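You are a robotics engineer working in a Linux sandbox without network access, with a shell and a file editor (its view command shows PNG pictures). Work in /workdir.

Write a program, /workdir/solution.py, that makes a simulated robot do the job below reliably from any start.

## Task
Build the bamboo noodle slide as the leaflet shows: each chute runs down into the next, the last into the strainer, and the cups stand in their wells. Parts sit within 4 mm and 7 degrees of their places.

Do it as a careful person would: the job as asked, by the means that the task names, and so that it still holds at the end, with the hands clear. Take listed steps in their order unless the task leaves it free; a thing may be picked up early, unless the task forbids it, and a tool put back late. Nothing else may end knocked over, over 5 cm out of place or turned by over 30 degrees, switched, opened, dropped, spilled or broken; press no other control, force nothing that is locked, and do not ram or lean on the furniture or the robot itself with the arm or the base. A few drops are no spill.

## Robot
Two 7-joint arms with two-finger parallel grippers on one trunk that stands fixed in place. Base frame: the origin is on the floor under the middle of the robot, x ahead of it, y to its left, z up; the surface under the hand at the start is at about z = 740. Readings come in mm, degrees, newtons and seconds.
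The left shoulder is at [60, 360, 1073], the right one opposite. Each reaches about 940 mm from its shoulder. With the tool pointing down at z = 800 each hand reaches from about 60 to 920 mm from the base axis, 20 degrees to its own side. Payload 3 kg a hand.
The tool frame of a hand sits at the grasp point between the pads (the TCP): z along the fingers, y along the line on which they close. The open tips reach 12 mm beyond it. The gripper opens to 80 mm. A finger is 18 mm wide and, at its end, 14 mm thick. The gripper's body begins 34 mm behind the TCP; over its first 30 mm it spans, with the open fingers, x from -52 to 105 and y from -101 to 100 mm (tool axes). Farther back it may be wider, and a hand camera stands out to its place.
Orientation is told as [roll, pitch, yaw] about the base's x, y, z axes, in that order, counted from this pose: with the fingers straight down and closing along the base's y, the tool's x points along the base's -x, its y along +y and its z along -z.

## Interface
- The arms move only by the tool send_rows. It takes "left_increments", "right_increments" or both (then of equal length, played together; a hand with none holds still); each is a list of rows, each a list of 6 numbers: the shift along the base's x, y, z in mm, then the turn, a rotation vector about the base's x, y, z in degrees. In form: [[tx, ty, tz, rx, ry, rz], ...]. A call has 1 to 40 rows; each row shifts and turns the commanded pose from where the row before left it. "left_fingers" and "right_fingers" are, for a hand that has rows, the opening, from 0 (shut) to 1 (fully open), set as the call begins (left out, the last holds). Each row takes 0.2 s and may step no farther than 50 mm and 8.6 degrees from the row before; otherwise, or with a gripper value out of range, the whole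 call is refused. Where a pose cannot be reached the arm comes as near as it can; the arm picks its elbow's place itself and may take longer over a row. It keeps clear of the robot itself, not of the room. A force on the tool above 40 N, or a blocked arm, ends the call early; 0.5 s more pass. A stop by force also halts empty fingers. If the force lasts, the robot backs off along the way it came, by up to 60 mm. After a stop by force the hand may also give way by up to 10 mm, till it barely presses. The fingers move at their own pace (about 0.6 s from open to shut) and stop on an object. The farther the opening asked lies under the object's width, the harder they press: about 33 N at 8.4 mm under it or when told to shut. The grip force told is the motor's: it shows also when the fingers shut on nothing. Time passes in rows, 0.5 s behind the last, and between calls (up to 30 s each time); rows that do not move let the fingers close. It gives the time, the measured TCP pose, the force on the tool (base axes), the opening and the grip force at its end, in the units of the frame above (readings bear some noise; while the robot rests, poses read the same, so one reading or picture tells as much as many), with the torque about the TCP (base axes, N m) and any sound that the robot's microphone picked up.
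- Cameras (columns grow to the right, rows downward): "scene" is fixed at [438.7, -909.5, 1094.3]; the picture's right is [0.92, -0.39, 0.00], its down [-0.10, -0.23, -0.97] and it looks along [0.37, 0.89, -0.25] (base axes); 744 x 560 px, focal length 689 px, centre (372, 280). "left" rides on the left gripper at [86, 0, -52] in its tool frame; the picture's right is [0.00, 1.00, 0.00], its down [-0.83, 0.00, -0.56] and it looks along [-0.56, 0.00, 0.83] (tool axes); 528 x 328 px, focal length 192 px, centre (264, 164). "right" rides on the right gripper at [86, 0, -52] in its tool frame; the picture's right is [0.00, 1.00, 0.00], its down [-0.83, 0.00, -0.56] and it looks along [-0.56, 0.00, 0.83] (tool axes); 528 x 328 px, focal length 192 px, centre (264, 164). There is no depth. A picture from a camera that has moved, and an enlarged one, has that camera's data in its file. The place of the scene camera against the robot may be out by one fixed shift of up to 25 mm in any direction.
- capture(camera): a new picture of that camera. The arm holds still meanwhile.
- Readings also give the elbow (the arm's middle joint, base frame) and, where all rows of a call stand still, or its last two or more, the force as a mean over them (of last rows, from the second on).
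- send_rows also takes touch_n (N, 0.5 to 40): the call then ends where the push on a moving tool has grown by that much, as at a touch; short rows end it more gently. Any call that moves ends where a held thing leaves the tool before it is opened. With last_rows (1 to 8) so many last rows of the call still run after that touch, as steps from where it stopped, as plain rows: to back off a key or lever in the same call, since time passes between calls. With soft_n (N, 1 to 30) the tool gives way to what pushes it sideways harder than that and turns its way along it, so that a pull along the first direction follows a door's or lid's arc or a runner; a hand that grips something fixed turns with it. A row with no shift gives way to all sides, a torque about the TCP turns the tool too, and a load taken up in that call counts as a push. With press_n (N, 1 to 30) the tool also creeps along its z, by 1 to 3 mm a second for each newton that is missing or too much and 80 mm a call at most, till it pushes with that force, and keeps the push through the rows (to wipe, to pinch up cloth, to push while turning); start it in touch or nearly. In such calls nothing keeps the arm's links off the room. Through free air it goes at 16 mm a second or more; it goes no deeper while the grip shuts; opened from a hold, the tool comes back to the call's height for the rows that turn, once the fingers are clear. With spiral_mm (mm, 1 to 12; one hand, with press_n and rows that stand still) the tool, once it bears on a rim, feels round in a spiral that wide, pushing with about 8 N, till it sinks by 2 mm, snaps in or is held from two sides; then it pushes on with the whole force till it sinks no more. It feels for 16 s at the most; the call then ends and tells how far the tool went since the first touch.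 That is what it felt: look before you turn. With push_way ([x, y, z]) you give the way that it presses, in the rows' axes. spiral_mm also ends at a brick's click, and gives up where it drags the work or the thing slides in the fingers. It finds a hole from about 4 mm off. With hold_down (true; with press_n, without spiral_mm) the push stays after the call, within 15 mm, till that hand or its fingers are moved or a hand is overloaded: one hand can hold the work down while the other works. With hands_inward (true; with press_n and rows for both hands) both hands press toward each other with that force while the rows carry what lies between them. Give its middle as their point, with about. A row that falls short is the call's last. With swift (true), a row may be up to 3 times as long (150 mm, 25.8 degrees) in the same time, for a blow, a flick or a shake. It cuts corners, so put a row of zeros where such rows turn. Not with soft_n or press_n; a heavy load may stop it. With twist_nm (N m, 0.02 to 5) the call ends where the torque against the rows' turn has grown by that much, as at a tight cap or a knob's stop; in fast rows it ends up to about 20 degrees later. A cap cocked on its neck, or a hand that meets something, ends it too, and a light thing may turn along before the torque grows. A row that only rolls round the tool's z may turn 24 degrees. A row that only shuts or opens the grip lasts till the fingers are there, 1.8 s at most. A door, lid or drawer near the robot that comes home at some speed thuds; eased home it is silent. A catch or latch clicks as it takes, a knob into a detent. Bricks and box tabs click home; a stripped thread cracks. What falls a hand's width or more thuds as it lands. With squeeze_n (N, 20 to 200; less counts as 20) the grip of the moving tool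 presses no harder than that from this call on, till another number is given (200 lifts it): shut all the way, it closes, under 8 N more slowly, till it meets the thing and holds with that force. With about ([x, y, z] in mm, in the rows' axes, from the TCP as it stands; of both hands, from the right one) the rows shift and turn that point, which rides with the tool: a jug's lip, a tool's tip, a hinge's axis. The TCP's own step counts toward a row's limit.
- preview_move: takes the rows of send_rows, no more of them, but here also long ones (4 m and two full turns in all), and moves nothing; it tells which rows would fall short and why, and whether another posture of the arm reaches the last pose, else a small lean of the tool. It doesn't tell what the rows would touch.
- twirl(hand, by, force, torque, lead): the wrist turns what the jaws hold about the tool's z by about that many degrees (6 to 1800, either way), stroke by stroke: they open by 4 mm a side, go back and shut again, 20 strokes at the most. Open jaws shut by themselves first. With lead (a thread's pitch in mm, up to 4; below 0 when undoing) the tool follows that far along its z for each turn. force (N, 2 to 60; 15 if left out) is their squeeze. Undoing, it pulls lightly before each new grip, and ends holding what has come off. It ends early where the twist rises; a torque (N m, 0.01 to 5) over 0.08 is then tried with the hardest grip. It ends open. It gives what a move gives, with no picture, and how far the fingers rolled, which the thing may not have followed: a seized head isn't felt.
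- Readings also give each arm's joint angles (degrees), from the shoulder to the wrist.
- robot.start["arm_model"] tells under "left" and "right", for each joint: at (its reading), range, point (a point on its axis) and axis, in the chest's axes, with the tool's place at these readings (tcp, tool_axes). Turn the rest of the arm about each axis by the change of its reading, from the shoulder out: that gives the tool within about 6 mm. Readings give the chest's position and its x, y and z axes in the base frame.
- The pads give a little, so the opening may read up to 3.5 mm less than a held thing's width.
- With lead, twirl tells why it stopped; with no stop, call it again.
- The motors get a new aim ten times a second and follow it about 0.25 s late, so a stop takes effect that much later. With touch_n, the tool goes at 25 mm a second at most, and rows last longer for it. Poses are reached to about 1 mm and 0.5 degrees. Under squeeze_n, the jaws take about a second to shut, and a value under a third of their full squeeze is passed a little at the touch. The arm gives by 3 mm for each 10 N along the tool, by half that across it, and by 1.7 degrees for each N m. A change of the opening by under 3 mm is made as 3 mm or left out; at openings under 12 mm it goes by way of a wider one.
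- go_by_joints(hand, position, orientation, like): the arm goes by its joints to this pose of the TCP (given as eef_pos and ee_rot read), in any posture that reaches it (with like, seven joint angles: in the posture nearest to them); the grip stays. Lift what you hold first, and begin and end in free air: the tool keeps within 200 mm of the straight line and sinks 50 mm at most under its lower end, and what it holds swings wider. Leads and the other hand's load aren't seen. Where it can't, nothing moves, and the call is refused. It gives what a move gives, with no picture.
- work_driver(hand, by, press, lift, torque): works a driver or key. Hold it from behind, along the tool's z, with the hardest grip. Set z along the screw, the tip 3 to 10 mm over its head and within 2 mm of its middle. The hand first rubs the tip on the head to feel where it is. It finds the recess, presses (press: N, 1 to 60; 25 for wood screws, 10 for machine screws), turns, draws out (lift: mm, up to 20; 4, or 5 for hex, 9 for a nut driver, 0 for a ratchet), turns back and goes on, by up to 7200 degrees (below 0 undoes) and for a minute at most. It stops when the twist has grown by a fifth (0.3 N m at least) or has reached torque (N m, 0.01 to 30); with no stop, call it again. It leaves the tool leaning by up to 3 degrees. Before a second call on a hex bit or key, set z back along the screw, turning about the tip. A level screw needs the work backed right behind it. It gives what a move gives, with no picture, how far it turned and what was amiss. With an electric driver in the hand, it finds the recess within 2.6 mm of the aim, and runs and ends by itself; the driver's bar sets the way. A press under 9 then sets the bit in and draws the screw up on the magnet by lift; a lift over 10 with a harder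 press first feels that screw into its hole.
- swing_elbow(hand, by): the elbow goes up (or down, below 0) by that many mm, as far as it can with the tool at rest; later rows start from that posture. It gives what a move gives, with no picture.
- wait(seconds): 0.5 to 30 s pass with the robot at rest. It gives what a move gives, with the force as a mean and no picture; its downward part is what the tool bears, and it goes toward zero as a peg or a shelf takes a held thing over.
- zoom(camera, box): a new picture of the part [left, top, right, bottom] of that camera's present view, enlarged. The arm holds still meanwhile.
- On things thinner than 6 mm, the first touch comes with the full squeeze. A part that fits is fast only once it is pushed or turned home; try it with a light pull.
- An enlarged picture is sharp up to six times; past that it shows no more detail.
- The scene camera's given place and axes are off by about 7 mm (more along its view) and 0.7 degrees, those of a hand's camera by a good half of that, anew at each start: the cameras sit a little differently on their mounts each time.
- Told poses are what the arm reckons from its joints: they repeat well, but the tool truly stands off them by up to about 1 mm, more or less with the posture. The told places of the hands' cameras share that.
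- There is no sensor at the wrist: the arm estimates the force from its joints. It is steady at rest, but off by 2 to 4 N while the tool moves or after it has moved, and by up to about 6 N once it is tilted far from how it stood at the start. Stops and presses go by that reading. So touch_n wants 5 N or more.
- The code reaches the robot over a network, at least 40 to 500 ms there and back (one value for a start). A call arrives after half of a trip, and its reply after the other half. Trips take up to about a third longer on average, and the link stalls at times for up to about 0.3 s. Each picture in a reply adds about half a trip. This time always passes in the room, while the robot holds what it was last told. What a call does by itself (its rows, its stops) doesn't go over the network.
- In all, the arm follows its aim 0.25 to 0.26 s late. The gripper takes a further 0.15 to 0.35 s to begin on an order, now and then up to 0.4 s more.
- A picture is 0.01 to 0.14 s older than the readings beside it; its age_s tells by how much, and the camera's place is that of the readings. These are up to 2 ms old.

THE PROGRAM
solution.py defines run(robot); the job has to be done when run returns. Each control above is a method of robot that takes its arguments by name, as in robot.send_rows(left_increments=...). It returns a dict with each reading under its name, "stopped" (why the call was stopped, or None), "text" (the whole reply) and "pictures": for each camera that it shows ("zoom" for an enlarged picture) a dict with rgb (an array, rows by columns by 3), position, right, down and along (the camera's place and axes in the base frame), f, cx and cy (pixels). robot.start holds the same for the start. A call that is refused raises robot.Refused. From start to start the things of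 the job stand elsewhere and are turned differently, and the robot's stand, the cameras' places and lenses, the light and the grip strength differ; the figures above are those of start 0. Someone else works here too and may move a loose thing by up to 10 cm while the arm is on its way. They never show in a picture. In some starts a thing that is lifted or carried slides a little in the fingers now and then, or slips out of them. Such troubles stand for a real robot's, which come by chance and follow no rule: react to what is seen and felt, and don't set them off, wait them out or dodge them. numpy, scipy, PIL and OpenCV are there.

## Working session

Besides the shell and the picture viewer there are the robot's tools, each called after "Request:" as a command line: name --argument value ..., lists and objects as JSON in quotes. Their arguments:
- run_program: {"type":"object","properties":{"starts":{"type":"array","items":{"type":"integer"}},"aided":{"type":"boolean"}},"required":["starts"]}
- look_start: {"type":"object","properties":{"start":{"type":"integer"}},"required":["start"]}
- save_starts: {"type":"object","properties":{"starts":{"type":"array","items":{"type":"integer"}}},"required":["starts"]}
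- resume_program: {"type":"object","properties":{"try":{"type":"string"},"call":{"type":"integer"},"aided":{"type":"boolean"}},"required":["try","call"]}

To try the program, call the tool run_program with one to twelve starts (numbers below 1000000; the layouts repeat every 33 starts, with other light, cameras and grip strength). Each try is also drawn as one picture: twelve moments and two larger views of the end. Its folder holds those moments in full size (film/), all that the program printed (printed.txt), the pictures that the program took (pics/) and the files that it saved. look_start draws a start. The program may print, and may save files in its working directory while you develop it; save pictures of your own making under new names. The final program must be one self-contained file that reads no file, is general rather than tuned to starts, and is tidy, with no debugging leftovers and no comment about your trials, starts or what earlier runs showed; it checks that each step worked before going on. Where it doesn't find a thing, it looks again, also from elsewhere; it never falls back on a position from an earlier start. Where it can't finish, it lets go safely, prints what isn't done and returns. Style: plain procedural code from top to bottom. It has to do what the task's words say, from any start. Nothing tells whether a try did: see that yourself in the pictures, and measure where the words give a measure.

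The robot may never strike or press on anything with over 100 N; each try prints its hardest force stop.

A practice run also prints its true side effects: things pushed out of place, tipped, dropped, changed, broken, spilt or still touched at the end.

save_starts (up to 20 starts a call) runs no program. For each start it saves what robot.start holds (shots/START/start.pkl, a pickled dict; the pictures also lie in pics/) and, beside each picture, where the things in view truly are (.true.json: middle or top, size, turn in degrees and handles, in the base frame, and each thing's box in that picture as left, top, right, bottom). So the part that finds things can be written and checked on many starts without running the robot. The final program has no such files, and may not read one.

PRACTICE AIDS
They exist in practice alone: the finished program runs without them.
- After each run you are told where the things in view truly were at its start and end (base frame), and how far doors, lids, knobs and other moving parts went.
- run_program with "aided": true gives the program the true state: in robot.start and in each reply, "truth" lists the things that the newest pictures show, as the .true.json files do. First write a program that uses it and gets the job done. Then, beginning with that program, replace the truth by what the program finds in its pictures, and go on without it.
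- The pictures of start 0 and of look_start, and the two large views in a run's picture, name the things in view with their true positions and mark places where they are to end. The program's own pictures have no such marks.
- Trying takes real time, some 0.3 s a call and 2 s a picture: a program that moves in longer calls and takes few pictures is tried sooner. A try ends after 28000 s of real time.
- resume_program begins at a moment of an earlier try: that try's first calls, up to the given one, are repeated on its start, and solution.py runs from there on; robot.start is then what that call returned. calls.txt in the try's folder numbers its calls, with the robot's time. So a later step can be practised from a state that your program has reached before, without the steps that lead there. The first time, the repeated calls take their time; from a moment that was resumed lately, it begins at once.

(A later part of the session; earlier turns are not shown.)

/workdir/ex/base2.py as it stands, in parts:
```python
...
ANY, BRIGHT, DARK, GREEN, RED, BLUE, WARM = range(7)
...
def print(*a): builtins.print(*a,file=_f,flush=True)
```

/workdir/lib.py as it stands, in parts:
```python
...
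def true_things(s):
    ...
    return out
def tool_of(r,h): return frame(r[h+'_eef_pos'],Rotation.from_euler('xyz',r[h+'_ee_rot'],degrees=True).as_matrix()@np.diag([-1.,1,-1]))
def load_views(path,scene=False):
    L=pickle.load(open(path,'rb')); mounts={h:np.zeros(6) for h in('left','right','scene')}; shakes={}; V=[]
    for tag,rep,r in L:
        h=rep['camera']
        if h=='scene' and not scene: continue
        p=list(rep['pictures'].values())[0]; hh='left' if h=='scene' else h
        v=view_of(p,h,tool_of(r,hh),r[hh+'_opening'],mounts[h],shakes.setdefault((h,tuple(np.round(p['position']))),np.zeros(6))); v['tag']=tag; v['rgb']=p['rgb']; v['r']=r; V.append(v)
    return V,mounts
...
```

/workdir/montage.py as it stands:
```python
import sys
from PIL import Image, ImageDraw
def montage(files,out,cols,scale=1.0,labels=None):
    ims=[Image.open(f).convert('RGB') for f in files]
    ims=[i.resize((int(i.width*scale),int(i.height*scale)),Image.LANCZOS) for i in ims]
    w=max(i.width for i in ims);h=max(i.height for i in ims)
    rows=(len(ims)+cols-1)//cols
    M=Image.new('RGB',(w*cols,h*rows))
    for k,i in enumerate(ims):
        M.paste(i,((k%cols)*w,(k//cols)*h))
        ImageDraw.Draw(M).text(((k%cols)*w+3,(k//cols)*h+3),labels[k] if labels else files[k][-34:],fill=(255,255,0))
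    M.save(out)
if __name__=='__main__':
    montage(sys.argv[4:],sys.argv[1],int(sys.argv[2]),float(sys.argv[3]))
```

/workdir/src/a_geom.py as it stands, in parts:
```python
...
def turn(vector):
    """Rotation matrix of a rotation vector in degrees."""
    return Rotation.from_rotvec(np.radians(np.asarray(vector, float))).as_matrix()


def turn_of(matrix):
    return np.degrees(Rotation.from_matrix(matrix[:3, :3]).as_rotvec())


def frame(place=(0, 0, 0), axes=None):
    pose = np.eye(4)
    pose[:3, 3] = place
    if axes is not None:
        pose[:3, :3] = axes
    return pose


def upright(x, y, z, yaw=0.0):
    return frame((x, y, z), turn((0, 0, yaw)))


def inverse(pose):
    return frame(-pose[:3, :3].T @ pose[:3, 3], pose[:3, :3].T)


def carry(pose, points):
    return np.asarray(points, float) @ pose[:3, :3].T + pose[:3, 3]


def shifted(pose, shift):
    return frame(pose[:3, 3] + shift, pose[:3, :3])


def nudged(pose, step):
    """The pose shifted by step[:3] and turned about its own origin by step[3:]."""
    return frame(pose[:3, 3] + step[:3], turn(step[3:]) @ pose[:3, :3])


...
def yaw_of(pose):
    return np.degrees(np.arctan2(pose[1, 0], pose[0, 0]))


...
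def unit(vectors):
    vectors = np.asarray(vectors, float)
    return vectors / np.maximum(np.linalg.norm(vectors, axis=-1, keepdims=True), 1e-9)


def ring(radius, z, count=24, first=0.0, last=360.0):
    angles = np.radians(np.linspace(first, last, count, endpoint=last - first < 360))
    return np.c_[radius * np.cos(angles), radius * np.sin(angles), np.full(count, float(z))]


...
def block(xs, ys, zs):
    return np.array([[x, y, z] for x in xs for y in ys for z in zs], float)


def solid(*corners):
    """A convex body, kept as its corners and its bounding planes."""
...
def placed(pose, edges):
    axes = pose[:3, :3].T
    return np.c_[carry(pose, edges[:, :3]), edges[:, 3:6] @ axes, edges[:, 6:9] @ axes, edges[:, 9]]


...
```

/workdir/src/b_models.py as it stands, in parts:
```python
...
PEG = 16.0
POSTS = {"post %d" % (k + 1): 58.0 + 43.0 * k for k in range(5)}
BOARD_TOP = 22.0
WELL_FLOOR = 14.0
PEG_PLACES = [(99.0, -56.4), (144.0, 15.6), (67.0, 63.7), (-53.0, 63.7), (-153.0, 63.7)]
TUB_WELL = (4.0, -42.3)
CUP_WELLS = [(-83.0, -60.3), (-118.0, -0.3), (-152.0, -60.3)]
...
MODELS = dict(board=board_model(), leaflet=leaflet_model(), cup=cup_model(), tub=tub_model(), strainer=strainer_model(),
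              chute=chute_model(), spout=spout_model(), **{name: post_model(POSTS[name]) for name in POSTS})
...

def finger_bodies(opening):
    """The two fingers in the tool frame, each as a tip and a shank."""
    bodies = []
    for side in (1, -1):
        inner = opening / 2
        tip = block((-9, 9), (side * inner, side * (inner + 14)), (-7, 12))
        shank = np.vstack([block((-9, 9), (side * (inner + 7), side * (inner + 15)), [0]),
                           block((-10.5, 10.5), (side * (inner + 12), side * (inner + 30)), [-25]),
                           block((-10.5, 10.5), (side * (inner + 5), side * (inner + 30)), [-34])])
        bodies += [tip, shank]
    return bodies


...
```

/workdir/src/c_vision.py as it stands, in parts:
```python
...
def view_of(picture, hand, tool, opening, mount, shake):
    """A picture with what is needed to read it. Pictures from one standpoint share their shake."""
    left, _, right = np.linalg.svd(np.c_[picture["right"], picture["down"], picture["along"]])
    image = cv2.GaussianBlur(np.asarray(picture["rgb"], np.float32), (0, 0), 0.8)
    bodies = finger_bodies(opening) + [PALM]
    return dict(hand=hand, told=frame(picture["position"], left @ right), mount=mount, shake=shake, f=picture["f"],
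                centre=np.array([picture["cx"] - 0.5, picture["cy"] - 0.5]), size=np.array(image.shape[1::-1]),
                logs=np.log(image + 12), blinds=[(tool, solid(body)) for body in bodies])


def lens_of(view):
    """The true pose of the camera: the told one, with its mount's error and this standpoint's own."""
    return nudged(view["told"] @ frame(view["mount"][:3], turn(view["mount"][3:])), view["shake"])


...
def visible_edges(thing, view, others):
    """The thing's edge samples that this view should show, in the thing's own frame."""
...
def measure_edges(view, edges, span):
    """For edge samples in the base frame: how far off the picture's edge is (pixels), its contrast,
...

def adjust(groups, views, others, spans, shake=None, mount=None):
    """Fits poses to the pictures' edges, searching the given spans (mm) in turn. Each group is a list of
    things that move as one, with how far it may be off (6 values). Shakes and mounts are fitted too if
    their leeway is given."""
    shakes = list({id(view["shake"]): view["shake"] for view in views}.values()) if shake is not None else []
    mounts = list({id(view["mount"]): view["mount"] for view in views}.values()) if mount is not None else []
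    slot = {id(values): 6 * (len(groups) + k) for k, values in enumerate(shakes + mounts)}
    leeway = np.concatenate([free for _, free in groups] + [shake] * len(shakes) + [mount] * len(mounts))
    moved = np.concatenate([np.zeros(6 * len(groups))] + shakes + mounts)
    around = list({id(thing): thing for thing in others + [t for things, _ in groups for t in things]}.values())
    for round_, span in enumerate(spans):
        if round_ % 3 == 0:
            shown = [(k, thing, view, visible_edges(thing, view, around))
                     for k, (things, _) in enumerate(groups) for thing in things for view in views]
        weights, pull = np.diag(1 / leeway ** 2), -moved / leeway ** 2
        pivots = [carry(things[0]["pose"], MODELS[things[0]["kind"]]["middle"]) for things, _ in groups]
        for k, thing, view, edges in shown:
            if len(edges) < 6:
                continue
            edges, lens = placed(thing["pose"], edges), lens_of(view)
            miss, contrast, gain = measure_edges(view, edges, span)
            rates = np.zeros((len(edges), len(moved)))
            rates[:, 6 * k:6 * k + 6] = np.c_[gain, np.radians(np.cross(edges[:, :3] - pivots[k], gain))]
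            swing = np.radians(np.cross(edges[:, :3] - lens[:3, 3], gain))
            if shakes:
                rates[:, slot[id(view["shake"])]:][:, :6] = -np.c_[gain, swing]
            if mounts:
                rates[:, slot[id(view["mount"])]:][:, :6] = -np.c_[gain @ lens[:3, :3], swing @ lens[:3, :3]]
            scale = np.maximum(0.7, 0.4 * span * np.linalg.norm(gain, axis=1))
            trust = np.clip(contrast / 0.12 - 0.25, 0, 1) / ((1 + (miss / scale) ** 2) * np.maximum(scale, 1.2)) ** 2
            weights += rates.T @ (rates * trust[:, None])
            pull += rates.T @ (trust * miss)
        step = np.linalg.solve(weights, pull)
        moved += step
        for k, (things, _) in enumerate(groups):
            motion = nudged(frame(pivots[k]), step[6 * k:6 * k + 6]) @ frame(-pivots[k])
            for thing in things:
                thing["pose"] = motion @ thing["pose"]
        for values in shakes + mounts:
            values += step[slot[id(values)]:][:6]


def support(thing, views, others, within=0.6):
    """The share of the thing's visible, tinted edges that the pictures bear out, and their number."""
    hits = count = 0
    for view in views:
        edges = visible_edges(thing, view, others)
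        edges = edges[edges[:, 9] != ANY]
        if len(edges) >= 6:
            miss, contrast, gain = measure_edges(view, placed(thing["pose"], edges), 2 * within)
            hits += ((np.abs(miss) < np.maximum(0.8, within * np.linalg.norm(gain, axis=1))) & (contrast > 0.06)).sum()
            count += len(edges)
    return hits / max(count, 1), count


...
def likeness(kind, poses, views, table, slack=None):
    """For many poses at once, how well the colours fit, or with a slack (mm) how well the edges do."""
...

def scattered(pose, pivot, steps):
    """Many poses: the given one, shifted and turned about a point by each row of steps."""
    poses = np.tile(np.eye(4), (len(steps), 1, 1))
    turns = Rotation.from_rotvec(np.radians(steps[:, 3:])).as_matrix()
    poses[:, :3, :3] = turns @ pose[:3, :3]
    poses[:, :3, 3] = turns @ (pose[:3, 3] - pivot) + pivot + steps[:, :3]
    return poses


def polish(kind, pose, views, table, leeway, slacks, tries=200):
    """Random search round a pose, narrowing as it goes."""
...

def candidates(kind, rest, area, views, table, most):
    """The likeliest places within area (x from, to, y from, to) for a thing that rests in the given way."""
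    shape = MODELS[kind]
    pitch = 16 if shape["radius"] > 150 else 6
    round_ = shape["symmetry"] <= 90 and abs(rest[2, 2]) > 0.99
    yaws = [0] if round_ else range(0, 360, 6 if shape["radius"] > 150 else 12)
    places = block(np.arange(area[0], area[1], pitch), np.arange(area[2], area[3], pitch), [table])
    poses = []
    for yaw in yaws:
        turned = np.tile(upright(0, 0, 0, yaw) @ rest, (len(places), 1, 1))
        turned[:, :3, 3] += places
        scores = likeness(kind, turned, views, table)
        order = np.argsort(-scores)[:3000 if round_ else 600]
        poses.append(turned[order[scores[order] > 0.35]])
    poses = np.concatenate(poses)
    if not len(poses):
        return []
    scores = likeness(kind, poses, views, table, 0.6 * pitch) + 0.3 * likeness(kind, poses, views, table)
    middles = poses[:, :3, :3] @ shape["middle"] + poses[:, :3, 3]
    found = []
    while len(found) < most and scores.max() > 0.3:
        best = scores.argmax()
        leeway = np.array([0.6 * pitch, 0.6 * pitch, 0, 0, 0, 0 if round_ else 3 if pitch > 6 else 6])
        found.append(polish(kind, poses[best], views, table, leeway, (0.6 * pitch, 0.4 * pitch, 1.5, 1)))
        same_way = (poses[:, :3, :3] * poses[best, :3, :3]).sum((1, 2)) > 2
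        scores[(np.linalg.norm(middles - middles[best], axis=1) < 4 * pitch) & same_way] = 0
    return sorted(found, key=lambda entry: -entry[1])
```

View /tmp/m.png

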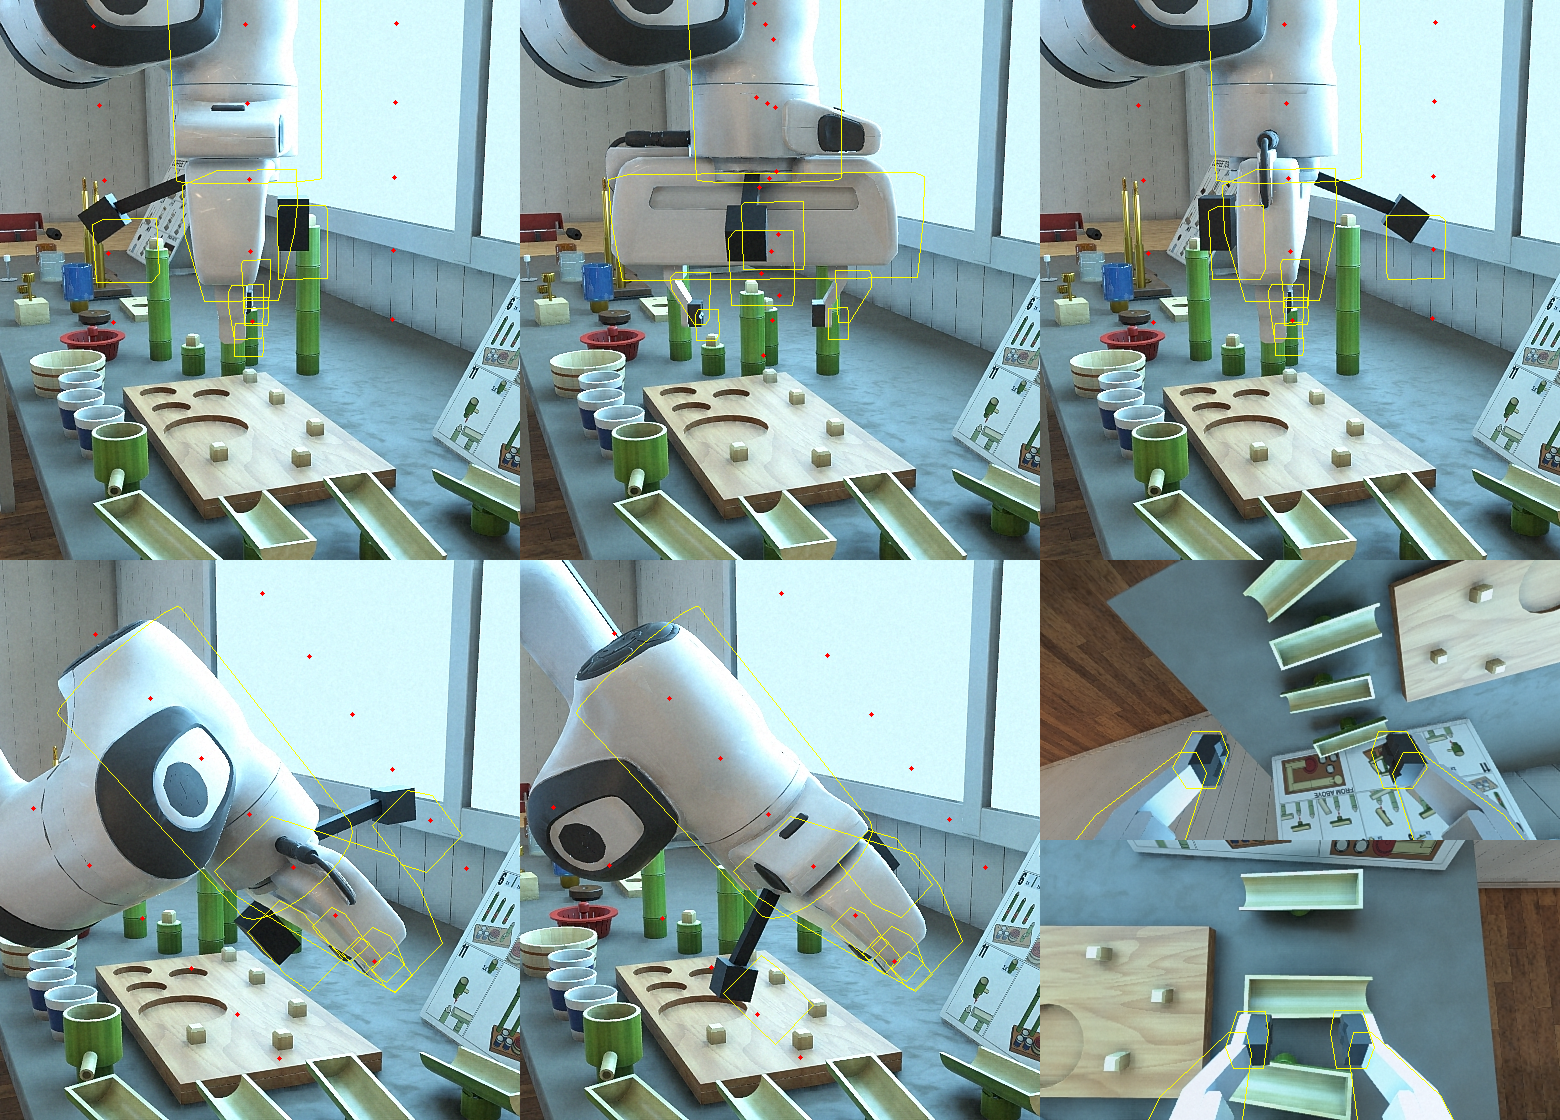

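```bash
cd /workdir && python3 - <<'EOF'
s=open('src/b_models.py').read()
s=s[:s.index("def finger_bodies")]+'''HANDS = ("left", "right")
SIDE = dict(left=1, right=-1)
DOWN = np.diag([-1.0, 1.0, -1.0])
PALM = solid(block((-20, 20), (-97, 97), [-34]), block((-24, 24), (-101, 101), [-44]),
             block((-32, 32), (-103, 103), (-100, -150)))
HAND = [PALM, solid(block((-53, -20), (-20, 20), (-44, -86))),
        solid(block((68, 106), (-17, 17), (-42, -82)), block([28], (-8, 8), (-85, -108))),
        solid(ring(50, -105, 10), ring(52, -295, 10))]
FINGERS = {}


def fingers_at(opening):
    """The two fingers in the tool frame, each as a tip and a shank."""
    half = round(opening) / 2
    if half not in FINGERS:
        tip = block((-9, 9), (half, half + 14), (-7, 12))
        shank = np.vstack([block((-9, 9), (half + 7, half + 15), [2]),
                           block((-10.5, 10.5), (half + 10, half + 27), (-22, -34))])
        FINGERS[half] = [solid(body * (1, side, 1)) for body in (tip, shank) for side in (1, -1)]
    return FINGERS[half]


def grip_family(place, pitch, roll, width, opening, cost, headings=range(0, 360, 15), flips=(0,)):
    """One way to hold a part, at each heading round its axis: the tool's pose in the part's frame."""
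    return [[dict(tool=upright(0, 0, 0, heading) @ frame(place, turn((roll, 0, 0)) @ turn((0, pitch, 0))
                                                         @ turn((0, 0, flip)) @ DOWN),
                  heading=heading, width=width, opening=opening, cost=cost + (pitch / 40) ** 2)
             for heading in headings] for flip in flips]


def all_grips():
    leans = (0, 12, -12, 24, -24, 34, -34, 44, -44, 52, -52)
    grips = {kind: [] for kind in MODELS}
    for pitch in leans:
        for kind, height in POSTS.items():
            grips[kind] += grip_family((0, 0, height - PEG - 12), pitch, 0, 33.4, 45, 0)
        if abs(pitch) < 50:
            grips["spout"] += grip_family((0, 0, 54), pitch, 0, 51.8, 64, 0)
            for roll in (0, 11, -11):
                grips["chute"] += grip_family((0, 0, 36.5), pitch, roll, 43.2, 56, abs(roll) / 10, [0], (0, 180))
            for side, roll in ((1, 20), (-1, 20), (1, 28), (-1, 28)):
                place = turn((-side * roll, 0, 0)) @ (0, side * 20.15, 7) + (0, 0, 41.4)
                grips["chute"] += grip_family(place, pitch, -side * roll, 4.6, 16, 1.5, [0], (0, 180))
        if abs(pitch) < 40:
            grips["cup"] += grip_family((0, 0, 38), pitch, 0, 52.2, 64, 0)
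            grips["tub"] += grip_family((0, 46.4, 34), pitch, -5.4, 4.2, 18, 0, np.arange(0, 360, 22.5), (0, 180))
            grips["strainer"] += grip_family((0, 0, 44), pitch, 0, 15, 28, 0)
        grips["chute"] += grip_family((0, 67.3, 48.7), pitch, -7, 4.1, 16, 3.5, [90], (0, 180))
    return grips


GRIPS = all_grips()
'''
open('src/b_models.py','w').write(s)
s=open('src/c_vision.py').read()
s=s.replace("    bodies = finger_bodies(opening) + [PALM]\n","").replace("blinds=[(tool, solid(body)) for body in bodies])","blinds=[(tool, body) for body in fingers_at(opening) + [PALM]])")
a=s.index("def adjust"); b=s.index("def support")
s=s[:a]+'''def adjust(groups, views, others, spans, shake=None, mount=None):
    """Fits poses to the pictures' edges, searching the given spans (mm) in turn. Each group is a list of
    things that move as one, a frame to move them in, and how far they may be off in it (6 values).
    The cameras' shakes and mounts are fitted too if their leeway is given."""
    shakes = list({id(view["shake"]): view["shake"] for view in views}.values()) if shake is not None else []
    mounts = list({id(view["mount"]): view["mount"] for view in views}.values()) if mount is not None else []
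    slot = {id(values): 6 * (len(groups) + k) for k, values in enumerate(shakes + mounts)}
    leeway = np.concatenate([group[2] for group in groups] + [shake] * len(shakes) + [mount] * len(mounts))
    moved = np.concatenate([np.zeros(6 * len(groups))] + shakes + mounts)
    around = list({id(thing): thing for thing in others + [t for group in groups for t in group[0]]}.values())
    for count, span in enumerate(spans):
        if count % 3 == 0:
            shown = [(k, thing, view, visible_edges(thing, view, around))
                     for k, group in enumerate(groups) for thing in group[0] for view in views]
        weights, pull = np.diag(1 / leeway ** 2), -moved / leeway ** 2
        for k, thing, view, edges in shown:
            if len(edges) < 6:
                continue
            edges, lens = placed(thing["pose"], edges), lens_of(view)
            miss, contrast, gain = measure_edges(view, edges, span)
            rates = np.zeros((len(edges), len(moved)))
            rates[:, 6 * k:][:, :6] = leverage(edges[:, :3], gain, groups[k][1])
            if shakes:
                rates[:, slot[id(view["shake"])]:][:, :6] = -leverage(edges[:, :3], gain, frame(lens[:3, 3]))
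            if mounts:
                rates[:, slot[id(view["mount"])]:][:, :6] = -leverage(edges[:, :3], gain, lens)
            scale = np.maximum(0.7, 0.4 * span * np.linalg.norm(gain, axis=1))
            trust = np.clip(contrast / 0.12 - 0.25, 0, 1) / ((1 + (miss / scale) ** 2) * np.maximum(scale, 1.2)) ** 2
            weights += rates.T @ (rates * trust[:, None])
            pull += rates.T @ (trust * miss)
        step = np.linalg.solve(weights, pull)
        moved += step
        for k, (things, pivot, _) in enumerate(groups):
            motion = pivot @ nudged(np.eye(4), step[6 * k:][:6]) @ inverse(pivot)
            for thing in things:
                thing["pose"] = motion @ thing["pose"]
        for values in shakes + mounts:
            values += step[slot[id(values)]:][:6]


def leverage(points, gain, pivot):
    """Pixels that edge samples move for each mm along, and each degree about, the pivot's axes."""
    return np.c_[gain @ pivot[:3, :3], np.radians(np.cross(points - pivot[:3, 3], gain)) @ pivot[:3, :3]]


'''+s[b:]
s=s.replace("def support(thing, views, others, within=0.6):","def support(thing, views, others, within=0.7, plain=False):").replace("        edges = edges[edges[:, 9] != ANY]\n","        edges = edges[(edges[:, 9] != ANY) | plain]\n").replace("np.maximum(0.8, within","np.maximum(1.0, within")
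a=s.index("def scattered"); b=s.index("def candidates")
s=s[:a]+'''def polish(kind, pose, pivot, leeway, views, table, slacks, tries=200):
    """Random search round a pose, moved in the pivot's frame, narrowing as it goes."""
    chance = np.random.default_rng(0)
    for k, slack in enumerate(slacks):
        steps = chance.normal(size=(tries, 6)) * leeway * 0.6 ** k
        steps[0] = 0
        motions = np.tile(np.eye(4), (tries, 1, 1))
        motions[:, :3, :3], motions[:, :3, 3] = Rotation.from_rotvec(np.radians(steps[:, 3:])).as_matrix(), steps[:, :3]
        poses = pivot @ motions @ inverse(pivot) @ pose
        scores = likeness(kind, poses, views, table, slack) + 0.3 * likeness(kind, poses, views, table)
        pose = poses[scores.argmax()]
    return pose, scores.max()


'''+s[b:]
s=s.replace("polish(kind, poses[best], views, table, leeway, (0.6 * pitch, 0.4 * pitch, 1.5, 1))","polish(kind, poses[best], frame(middles[best]), leeway, views, table,\n                            (0.6 * pitch, 0.4 * pitch, 1.5, 1))")
open('src/c_vision.py','w').write(s)
EOF
cat > src/d_plan.py <<'EOF'


# ---------------------------------------------------------------- reach and room

STANDOFF = 45.0
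HOVER = 24.0
AMPLE = 30.0
world = {}


def posture(hand, tool):
    """Where the wrist and the elbow will be for this tool pose, how far the arm is stretched, and how
    far the last joint is turned toward the robot's middle."""
    shoulder, axis = world["shoulders"][hand], tool[:3, 2]
    flange = tool[:3, 3] - 207 * axis
    inward = (shoulder - flange) * (1, 1, 0.5)
    offset = unit(inward - (inward @ axis) * axis)
    wrist = flange + 88 * offset
    stretch = np.linalg.norm(wrist - shoulder)
    along = (wrist - shoulder) / stretch
    middle = min((stretch ** 2 + 326.6 ** 2 - 392.8 ** 2) / (2 * stretch), 326.0)
    elbow = shoulder + middle * along + np.sqrt(326.6 ** 2 - middle ** 2) * unit((0, 0, 1) - along[2] * along)
    twist = SIDE[hand] * np.degrees(np.arctan2(-offset @ tool[:3, 1], offset @ tool[:3, 0]))
    return wrist, elbow, stretch, (twist + 135) % 360 - 135


def strain(hand, tool, farthest=707.0):
    """How awkward a tool pose is for an arm: infinite where it cannot take it."""
    wrist, elbow, stretch, twist = posture(hand, tool)
    drop = np.degrees(np.arcsin(unit(elbow - wrist)[2])) + 12
    outward = unit((wrist - world["shoulders"][hand]) * (1, 1, 0))
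    bend = 90 - drop - np.degrees(np.arctan2(tool[:3, 2] @ outward, -tool[2, 2]))
    if not (330 < stretch < farthest and -107 < twist < 197 and bend > -15 and tool[2, 2] < -0.45):
        return np.inf
    return max(0, stretch - 675) / 25 + max(0, 15 - bend) / 25 + max(0, abs(twist - 45) - 125) / 40


def surroundings(*without):
    """The surface points of everything on the table but the given things."""
    things = [thing for thing in world["things"] if not thing["lost"] and all(thing is not other for other in without)]
    points = np.vstack([carry(thing["pose"], MODELS[thing["kind"]]["skin"]) for thing in things] + [np.zeros((1, 3))])
    return points[np.argsort(-points[:, 2])]


def gap(bodies, points, floor=True):
    """The least distance from convex bodies to the points, the table and the board, up to AMPLE."""
    least = AMPLE
    for pose, body in bodies:
        corners = carry(pose, body["corners"])
        low, high = corners.min(0) - least, corners.max(0) + least
        near = points[:np.searchsorted(-points[:, 2], -low[2])]
        near = near[((near > low) & (near < high)).all(1)]
        if len(near):
            normals = body["planes"][:, :3] @ pose[:3, :3].T
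            least = min(least, (near @ normals.T + body["planes"][:, 3] - normals @ pose[:3, 3]).max(1).min())
        if floor and low[2] < world["table"] + BOARD_TOP:
            least = min(least, corners[:, 2].min() - world["table"])
            if world["board"] is not None:
                local = carry(inverse(world["board"]["pose"]), corners)
                least = min(least, (np.abs(local) - (190, 98.5, BOARD_TOP)).max(1).min())
    return least


def room(hand, tool, opening, points, load=None):
    """The least distance from the hand, the forearm and the load (kind and pose in the tool) to anything."""
    bodies = [(tool, body) for body in fingers_at(opening) + HAND]
    if load is not None:
        bodies += [(tool @ load[1], body) for body in MODELS[load[0]]["solids"]]
    wrist, elbow, _, _ = posture(hand, tool)
    near = points[:np.searchsorted(-points[:, 2], 70 + AMPLE - wrist[2])] - wrist
    forearm = elbow - wrist
    along = np.clip(near @ forearm / (forearm @ forearm), 0, 1)
    arm = np.linalg.norm(near - along[:, None] * forearm, axis=1).min(initial=np.inf) - 70
    return min(gap(bodies, points), arm, wrist[2] - 70 - world["table"])


def backed(tool, distance):
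    return tool @ frame((0, 0, -distance))


def raised(pose, height):
    return shifted(pose, (0, 0, height))


def grip_fits(kind, grip):
    """Whether the open hand gets to this grip without touching the part itself."""
    if "fits" not in grip:
        skin = MODELS[kind]["skin"]
        grip["fits"] = all(gap([(backed(grip["tool"], back), body) for body in fingers_at(grip["opening"]) + HAND],
                               skin[np.argsort(-skin[:, 2])], False) > 1 for back in (0, 12, 25))
    return grip["fits"]


def access(hand, tool, opening, points):
    """What it costs to come in along the fingers and to leave upward with the part, or the reverse."""
    cost = max(strain(hand, pose) for pose in (tool, backed(tool, STANDOFF), raised(tool, HOVER + 8)))
    least = AMPLE
    for pose in (tool, backed(tool, STANDOFF), backed(tool, STANDOFF / 2), raised(tool, HOVER + 8)):
        if cost < np.inf and least > 2.5:
            least = min(least, room(hand, pose, opening, points))
    return cost + max(0, 14 - least) ** 2 / 40 if least > 2.5 else np.inf


def grip_costs(hand, kind, pose, points):
    """For each family of grips, the cost of each of its headings on a part at this pose."""
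    points = points[np.linalg.norm(points[:, :2] - pose[:2, 3], axis=1) < 420]
    return [np.array([access(hand, pose @ grip["tool"], grip["opening"], points) if grip_fits(kind, grip) else np.inf
                      for grip in family]) for family in GRIPS[kind]]


def best_pair(hand, thing, take, goal, give):
    """The best grip that serves both at the thing's place and at the goal, or at one as good as the goal."""
    best = dict(cost=np.inf)
    symmetry = MODELS[thing["kind"]]["symmetry"]
    for family, taking, giving in zip(GRIPS[thing["kind"]], take, give):
        headings = np.array([grip["heading"] for grip in family])
        turns = headings[None, :] - headings[:, None]
        swings = np.abs((turns + yaw_of(goal) - yaw_of(thing["pose"]) + 180) % 360 - 180)
        costs = taking[:, None] + giving[None, :] + family[0]["cost"] + swings / 250
        if symmetry:
            costs[turns % symmetry != 0] = np.inf
        for k, grip in enumerate(family):
            costs[k] += sum(3 for other_hand, other in thing["failed"] if other_hand == hand and other is grip)
        first, second = np.unravel_index(costs.argmin(), costs.shape)
        if costs[first, second] < best["cost"]:
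            best = dict(cost=costs[first, second], hand=hand, thing=thing, grip=family[first],
                        goal=goal @ upright(0, 0, 0, turns[first, second]))
    return best


def best_move(thing, takes, goal, gives):
    return min((best_pair(hand, thing, takes[hand], goal, gives[hand]) for hand in HANDS), key=lambda move: move["cost"])


def both_costs(kind, pose, points):
    return {hand: grip_costs(hand, kind, pose, points) for hand in HANDS}


def lowest(costs):
    return min(row.min() for hand in HANDS for row in costs[hand])


def free_spots(thing, points, shun):
    """Upright poses on the open table where the thing could be set down, the handiest first."""
    shape, spots_ = MODELS[thing["kind"]], []
    for x, y in block((600, 630, 670, 720, 780), range(-420, 460, 35), [0])[:, :2]:
        for yaw in (0, 45, 90, 135, 180, 225, 270, 315) if shape["symmetry"] == 360 else (yaw_of(world["board"]["pose"]),):
            pose = upright(x, y, world["table"], yaw)
            around = gap([(pose, body) for body in shape["solids"]], points, False)
            on_board = (np.abs(carry(inverse(world["board"]["pose"]), pose[:3, 3])[:2]) < (200, 108)).all()
            if around > 14 and not on_board and carry(pose, shape["skin"])[:, 0].min() > 555:
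                crowd = sum(max(0, 190 - np.linalg.norm(place - (x, y))) for place in shun)
                spots_.append((abs(y + 20) / 150 + (x - 600) / 150 + (AMPLE - around) / 10 + crowd / 40, pose))
    return [pose for _, pose in sorted(spots_, key=lambda entry: entry[0])]


def move_aside(thing, takes, goal=None, gives=None, shun=()):
    """A move to a free spot of the table; given a goal, to one from which the goal can be reached."""
    points, best, tried = surroundings(thing), dict(cost=np.inf), 0
    for spot in free_spots(thing, points, shun)[:90]:
        if tried >= 5 and best["cost"] < np.inf:
            break
        there = {hand: grip_costs(hand, thing["kind"], spot, points) for hand in HANDS}
        move = best_move(thing, takes, spot, there)
        if move["cost"] < np.inf and goal is not None:
            move["cost"] += best_move(dict(thing, pose=spot), there, goal, gives)["cost"]
        tried += move["cost"] < np.inf
        if move["cost"] + 0.1 * tried < best["cost"]:
            best = dict(move, final=False)
    return best


def next_move(parts, goal):
    """The next move toward getting one of these like parts to the goal: straight there, by way of
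    a spot on the table, or first taking away a part that is in the way."""
    options = []
    for thing in parts:
        points = surroundings(thing)
        takes, gives = both_costs(thing["kind"], thing["pose"], points), both_costs(thing["kind"], goal, points)
        options.append((dict(best_move(thing, takes, goal, gives), final=True), thing, takes, gives))
    best = min((option[0] for option in options), key=lambda move: move["cost"])
    if best["cost"] < 4.5:
        return best
    _, thing, takes, gives = min(options, key=lambda option: lowest(option[2]))
    if lowest(takes) < np.inf and lowest(gives) < np.inf:
        detour = move_aside(thing, takes, goal, gives)
        if detour["cost"] + 3 + 2 * thing["moves"] < best["cost"]:
            best = detour
    if best["cost"] < 9:
        return best
    places = [thing["pose"][:2, 3], goal[:2, 3]]
    loose = [other for other in world["things"] if other["step"] is None and other["kind"] in PARTS and other is not thing
             and not other["lost"] and min(np.linalg.norm(other["pose"][:2, 3] - place) for place in places) < 260]

    def ease_without(others):
        points = surroundings(thing, *others)
        return lowest(both_costs(thing["kind"], thing["pose"], points)) + lowest(both_costs(thing["kind"], goal, points))

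    now = lowest(takes) + lowest(gives)
    if ease_without(loose) + 3 < now:
        ranks = [(ease_without([other]), np.linalg.norm(other["pose"][:2, 3] - places[0]) - 2 * MODELS[other["kind"]]["radius"], k)
                 for k, other in enumerate(loose)]
        for ease, _, k in sorted(ranks):
            other_takes = both_costs(loose[k]["kind"], loose[k]["pose"], surroundings(loose[k]))
            if lowest(other_takes) < np.inf and loose[k]["moves"] < 3 and (ease + 2 < now or now == np.inf):
                clearing = move_aside(loose[k], other_takes, shun=places)
                if clearing["cost"] < np.inf:
                    return clearing
    return best


# ---------------------------------------------------------------- paths

def tool_of(numbers):
    """The tool pose for a place, a lean about the turned x and y axes, and a turn about the vertical."""
    return frame(numbers[:3], turn((0, 0, numbers[5])) @ turn((numbers[3], numbers[4], 0)) @ DOWN)


def numbers_of(hand, tool):
    """The reverse of tool_of, with the turn counted as the arm's last joint can take it."""
    _, _, z, w = Rotation.from_matrix(tool[:3, :3] @ DOWN).as_quat()
    spin = np.degrees(2 * np.arctan2(z, w))
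    lean = turn_of(turn((0, 0, -spin)) @ tool[:3, :3] @ DOWN)
    outward = tool[:3, 3] - world["shoulders"][hand]
    expected = np.degrees(np.arctan2(outward[1], outward[0])) - SIDE[hand] * posture(hand, tool)[3]
    return np.r_[tool[:3, 3], lean[:2], spin + 360 * round((expected - spin) / 360)]


def length_of(a, b):
    return max(np.linalg.norm(b[:3] - a[:3]), 3.0 * np.linalg.norm(b[3:] - a[3:]))


def route(hand, start, end, opening, points, load):
    """Waypoints of a free path between two tool poses, or None."""
    ends = [numbers_of(hand, start), numbers_of(hand, end)]
    slack = [room(hand, pose, opening, points, load) for pose in (start, end)]
    farthest = max(711.0, posture(hand, start)[2] + 1)
    chance, known = np.random.default_rng(1), {}

    def free(a, b, margin):
        key = (margin, a.tobytes(), b.tobytes())
        if key not in known:
            count = int(length_of(a, b) / 14) + 2
            known[key] = True
            for share in sorted(np.linspace(0, 1, count)[1:], key=lambda share: (share * 4.3 + 0.3) % 1):
                numbers = a + share * (b - a)
                tool = tool_of(numbers)
                needed = min([margin] + [least - 1.5 + 0.08 * length_of(numbers, at) for least, at in zip(slack, ends)])
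                awkward = strain(hand, tool, farthest) == np.inf and length_of(numbers, ends[0]) > 60
                if awkward or room(hand, tool, opening, points, load) < needed:
                    known[key] = False
                    break
        return known[key]

    def way_out(numbers, rise, back, aside, height, righted):
        inward = unit((world["shoulders"][hand] - numbers[:3]) * (1, 1, 0))
        above = numbers + (0, 0, rise, 0, 0, 0)
        clear = above + np.r_[back * inward + aside * np.cross(inward, (0, 0, 1)), 0, 0, 0]
        clear[2] = max(clear[2], height)
        clear[3:5] *= 1 - righted
        return [above, clear]

    base = max(ends[0][2], ends[1][2])
    paths = [ends]
    for height in base + np.arange(0, 330, 30.0):
        for backs in ((0, 0), (130, 0), (0, 130), (130, 130)):
            ways = [way_out(at, height - at[2], back, 0, height, 0) for at, back in zip(ends, backs)]
            paths.append([ends[0]] + ways[0] + ways[1][::-1] + [ends[1]])
    for _ in range(350):
        height = base + chance.uniform(-40, 260)
        ways = [way_out(at, chance.choice((0.0, 30.0, 60.0, 110.0, 170.0)), chance.uniform(0, 330), chance.uniform(-140, 140),
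                        height, chance.choice((0, 1)) * (load is None)) for at in ends]
        paths.append([ends[0]] + ways[0] + ways[1][::-1] + [ends[1]])
    paths = [[path[0]] + [b for a, b in zip(path, path[1:]) if length_of(a, b) > 1e-6] for path in paths]
    paths.sort(key=lambda path: sum(length_of(a, b) + 25 for a, b in zip(path, path[1:])))
    for margin in (26, 14, 6):
        for path in paths:
            if all(free(a, b, margin) for a, b in zip(path, path[1:])):
                return path
    return None


# ---------------------------------------------------------------- the leaflet's steps

STEPS = ([("tub", "tub", "board", upright(*TUB_WELL, WELL_FLOOR)), ("strainer", "strainer", "tub", upright(0, 0, 11.2))]
         + [("cup %d" % (k + 1), "cup", "board", upright(*well, WELL_FLOOR)) for k, well in enumerate(CUP_WELLS)]
         + [(name, name, "board", upright(*place, BOARD_TOP)) for name, place in zip(POSTS, PEG_PLACES)]
         + [("chute %d" % (k + 1), "chute", name, upright(0, 0, POSTS[name] - PEG, yaw))
            for k, (name, yaw) in enumerate(zip(POSTS, (180, -90, 0, 0)))]
         + [("spout", "spout", "post 5", upright(0, 0, POSTS["post 5"] - PEG))])
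STEPS = {name: dict(kind=kind, base=base, seat=seat) for name, kind, base, seat in STEPS}
PARTS = {step["kind"]: sum(other["kind"] == step["kind"] for other in STEPS.values()) for step in STEPS.values()}


def seat_of(name):
    """Where the part of this step belongs, with the board where it is now."""
    return world["board"]["pose"] if name == "board" else seat_of(STEPS[name]["base"]) @ STEPS[name]["seat"]


def new_thing(kind, pose):
    return dict(kind=kind, pose=pose, step=None, lost=False, failed=[], moves=0)
EOF
cat > t5.py <<'EOF'
from lib import *
LEAF={1:(1008,-246,-3),2:(1002,-248,-2),5:(973,-354,10),8:(984,-274,-8),10:(950,-301,1),11:(915,-272,0),12:(927,-322,9),14:(916,-331,2)}
def setup(s):
    T=[new_thing(t['kind'],t['pose']) for t in true_things(s)]
    far=max(t['pose'][0,3] for t in T if t['kind']=='chute')
    x,y,w=LEAF.get(s,(max(far+65,925),-300,0)); T.append(new_thing('leaflet',upright(x,y,740,w)))
    world.update(things=T,table=740.,board=[t for t in T if t['kind']=='board'][0],shoulders={h:np.array([60,360*SIDE[h],1073.]) for h in HANDS})
if __name__=='__main__':
  for s in map(int,sys.argv[1:]):
    setup(s); out=[]; t0=time.time(); tr=0
    at={h:tool_of(np.array([430,430*SIDE[h],1120,0,0,0.])) for h in HANDS}
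    for name,st in STEPS.items():
        for k in range(6):
            parts=[t for t in world['things'] if t['kind']==st['kind'] and t['step'] is None]
            m=next_move(parts,seat_of(name))
            if m['cost']==np.inf: out.append(name+' FAIL'); break
            th,h,g=m['thing'],m['hand'],m['grip']; t1=time.time()
            r1=route(h,at[h],backed(th['pose']@g['tool'],STANDOFF),g['opening'],surroundings(),None)
            r2=route(h,raised(th['pose']@g['tool'],HOVER+8),raised(m['goal']@g['tool'],HOVER),g['width'],surroundings(th),(th['kind'],inverse(g['tool'])))
            tr+=time.time()-t1
            at[h]=backed(m['goal']@g['tool'],STANDOFF)
            lean=np.degrees(np.arccos(-g['tool'][2,2]))
            if m['cost']>2 or not m['final'] or r1 is None or r2 is None:
                out.append('%s%s %s %.1f w%d l%d%s%s'%(name,'' if m['final'] else '[%s>%d,%d]'%(th['kind'],*m['goal'][:2,3]),h[0],m['cost'],g['width'],lean,' NOROUTE1' if r1 is None else '',' NOROUTE2' if r2 is None else ''))
            th['pose']=m['goal']; th['moves']+=1
            if m['final']: th['step']=name; break
    print(s,round(time.time()-t0),round(tr),'; '.join(out),flush=True)
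EOF
sed -i 's/def tool_of(r,h)/def tool_read(r,h)/; s/tool_of(r,hh)/tool_read(r,hh)/' lib.py
(timeout 550 python3 t5.py 0 1 > /tmp/a.txt 2>&1 & timeout 550 python3 t5.py 2 3 > /tmp/b.txt 2>&1; wait; cat /tmp/a.txt /tmp/b.txt)
```

```text
/workdir/t5.py:22: RuntimeWarning: invalid value encountered in arccos
  lean=np.degrees(np.arccos(-g['tool'][2,2]))
Traceback (most recent call last):
  File "/workdir/t5.py", line 24, in <module>
    out.append('%s%s %s %.1f w%d l%d%s%s'%(name,'' if m['final'] else '[%s>%d,%d]'%(th['kind'],*m['goal'][:2,3]),h[0],m['cost'],g['width'],lean,' NOROUTE1' if r1 is None else '',' NOROUTE2' if r2 is None else ''))
               ~~~~~~~~~~~~~~~~~~~~~~~~~~^~~~~~~~~~~~~~~~~~~~~~~~~~~~~~~~~~~~~~~~~~~~~~~~~~~~~~~~~~~~~~~~~~~~~~~~~~~~~~~~~~~~~~~~~~~~~~~~~~~~~~~~~~~~~~~~~~~~~~~~~~~~~~~~~~~~~~~~~~~~~~~~~~~~~~~~~~~~~~~~~~~~~~~~~~~
ValueError: cannot convert float NaN to integer
2 20 2 post 1[post 1>630,-35] l 1.6 w33 l0; post 2[post 2>600,-35] l 0.1 w33 l0; post 3 l 3.2 w33 l43; chute 1 r 3.0 w43 l12; chute 2 r 2.4 w4 l23; chute 4 FAIL
3 13 2 post 1 l 2.4 w33 l12; post 2 l 2.4 w33 l34; chute 3 r 3.8 w43 l23; chute 4 r 3.1 w4 l30
```

```bash
cd /workdir && sed -i "s/np.arccos(-g\['tool'\]\[2,2\])/np.arccos(min(1,-g['tool'][2,2]))/" t5.py && (timeout 570 python3 t5.py 0 1 4 5 6 7 8 9 10 > /tmp/a.txt 2>&1 & timeout 570 python3 t5.py 11 12 13 14 15 16 17 18 19 > /tmp/b.txt 2>&1; wait; cat /tmp/a.txt /tmp/b.txt)
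```

```text
0 28 3 post 1[post 1>600,35] l 2.4 w33 l0; post 2[post 2>600,-35] l 1.4 w33 l12; chute 4[chute>600,210] r 4.3 w4 l20; chute 4 l 2.8 w4 l20
1 21 2 post 1 l 3.9 w33 l12; post 2[post 2>600,-35] l 0.2 w33 l0; post 3[post 3>600,-35] l 1.0 w33 l11; chute 3 r 7.2 w4 l34; chute 4 r 3.1 w4 l30
4 20 3 post 2[post 2>600,-35] l 1.0 w33 l0; post 5 l 3.0 w33 l43; chute 4[chute>600,35] r 4.8 w43 l0
5 24 3 post 1[post 1>600,-35] l 3.8 w33 l12; post 2[post 2>600,-35] l 1.2 w33 l12; post 3 l 3.7 w33 l51; chute 2 r 2.2 w43 l10; chute 4[chute>600,35] r 4.0 w43 l12; chute 4 l 2.5 w4 l27
6 28 2 post 1 l 5.2 w33 l23; post 2[post 2>600,-35] l 0.1 w33 l0; post 3 l 3.5 w33 l51; chute 1 r 3.2 w43 l12; chute 2 r 2.7 w4 l20; chute 4[chute>600,210] r 4.3 w4 l20; chute 4 l 2.8 w4 l27
7 17 2 post 1 l 3.7 w33 l23; post 2[post 2>600,-35] l 0.2 w33 l0; post 3 l 3.0 w33 l43; chute 2 r 2.3 w43 l0; chute 3 r 6.5 w4 l34; chute 4 r 2.8 w4 l30
8 28 3 post 1[post 2>600,35] l 0.1 w33 l0; post 1 l 3.8 w33 l12; post 3[post 3>600,-35] l 1.3 w33 l12; chute 4[chute>600,0] r 4.6 w43 l0; chute 4 l 2.7 w4 l27
9 17 2 post 1 l 2.2 w33 l12; post 2 l 2.7 w33 l34; post 3 l 2.4 w33 l43; chute 4[chute>600,35] r 4.5 w43 l0
10 17 2 post 1 l 4.4 w33 l23; post 2[post 2>600,-35] l 0.2 w33 l12; post 3 l 4.3 w33 l51; chute 1 r 2.7 w43 l12; chute 3 r 2.5 w4 l20; chute 4 r 3.8 w4 l30
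11 42 12 post 1[post 3>600,35] l 0.0 w33 l0; post 1[post 1>600,175] l 3.4 w33 l12 NOROUTE1 NOROUTE2; post 2[post 2>600,-70] l 1.5 w33 l12; chute 4[chute>600,35] r 6.8 w43 l12; chute 4 l 2.2 w4 l30
12 23 3 post 1 l 2.2 w33 l23; post 2[post 2>600,0] l 0.3 w33 l11; post 3 l 5.0 w33 l51; chute 4[chute>600,35] r 4.0 w43 l0
13 25 3 post 1 l 5.0 w33 l34; post 2[post 2>600,-35] l 1.5 w33 l12; post 3 l 2.5 w33 l34; chute 4[chute>600,210] r 4.5 w4 l20; chute 4 l 2.9 w4 l30
14 29 9 post 1[post 1>600,0] l 1.6 w33 l23; post 2[post 2>600,-35] l 3.5 w33 l12; post 3 l 3.9 w33 l51; chute 1 r 2.5 w43 l12; chute 3 r 6.8 w4 l34; chute 4 r 2.6 w4 l30
15 30 3 post 1[post 1>600,-35] l 1.9 w33 l0; post 2[post 2>600,-35] l 0.1 w33 l12; post 3 l 3.1 w33 l43; chute 4[chute>600,210] r 4.9 w4 l20; chute 4 l 3.3 w4 l30
16 27 3 post 1 l 2.5 w33 l12; post 2[post 4>600,-35] l 0.1 w33 l0; post 2[post 2>600,70] l 0.1 w33 l0; post 3 l 2.1 w33 l34; chute 4[chute>600,35] r 4.9 w43 l0
17 36 3 post 1[post 1>600,-35] l 2.4 w33 l23; post 2[post 4>600,-35] l 0.0 w33 l0; post 2[post 2>630,35] l 0.2 w33 l12; post 3 l 3.2 w33 l43; chute 1 r 2.8 w43 l12; chute 3 r 2.6 w4 l20; chute 4[chute>600,210] r 5.2 w4 l20; chute 4 l 3.6 w4 l30
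18 20 3 post 2 l 2.7 w33 l34; post 5 l 3.2 w33 l51; chute 1 r 2.3 w43 l10; chute 4[chute>600,210] r 4.4 w4 l27; chute 4 l 2.8 w4 l20
19 17 2 post 1 l 2.9 w33 l0; post 2 l 2.6 w33 l43; chute 1 r 2.1 w43 l10; chute 3 r 5.7 w4 l24; chute 4 r 2.2 w4 l30
```

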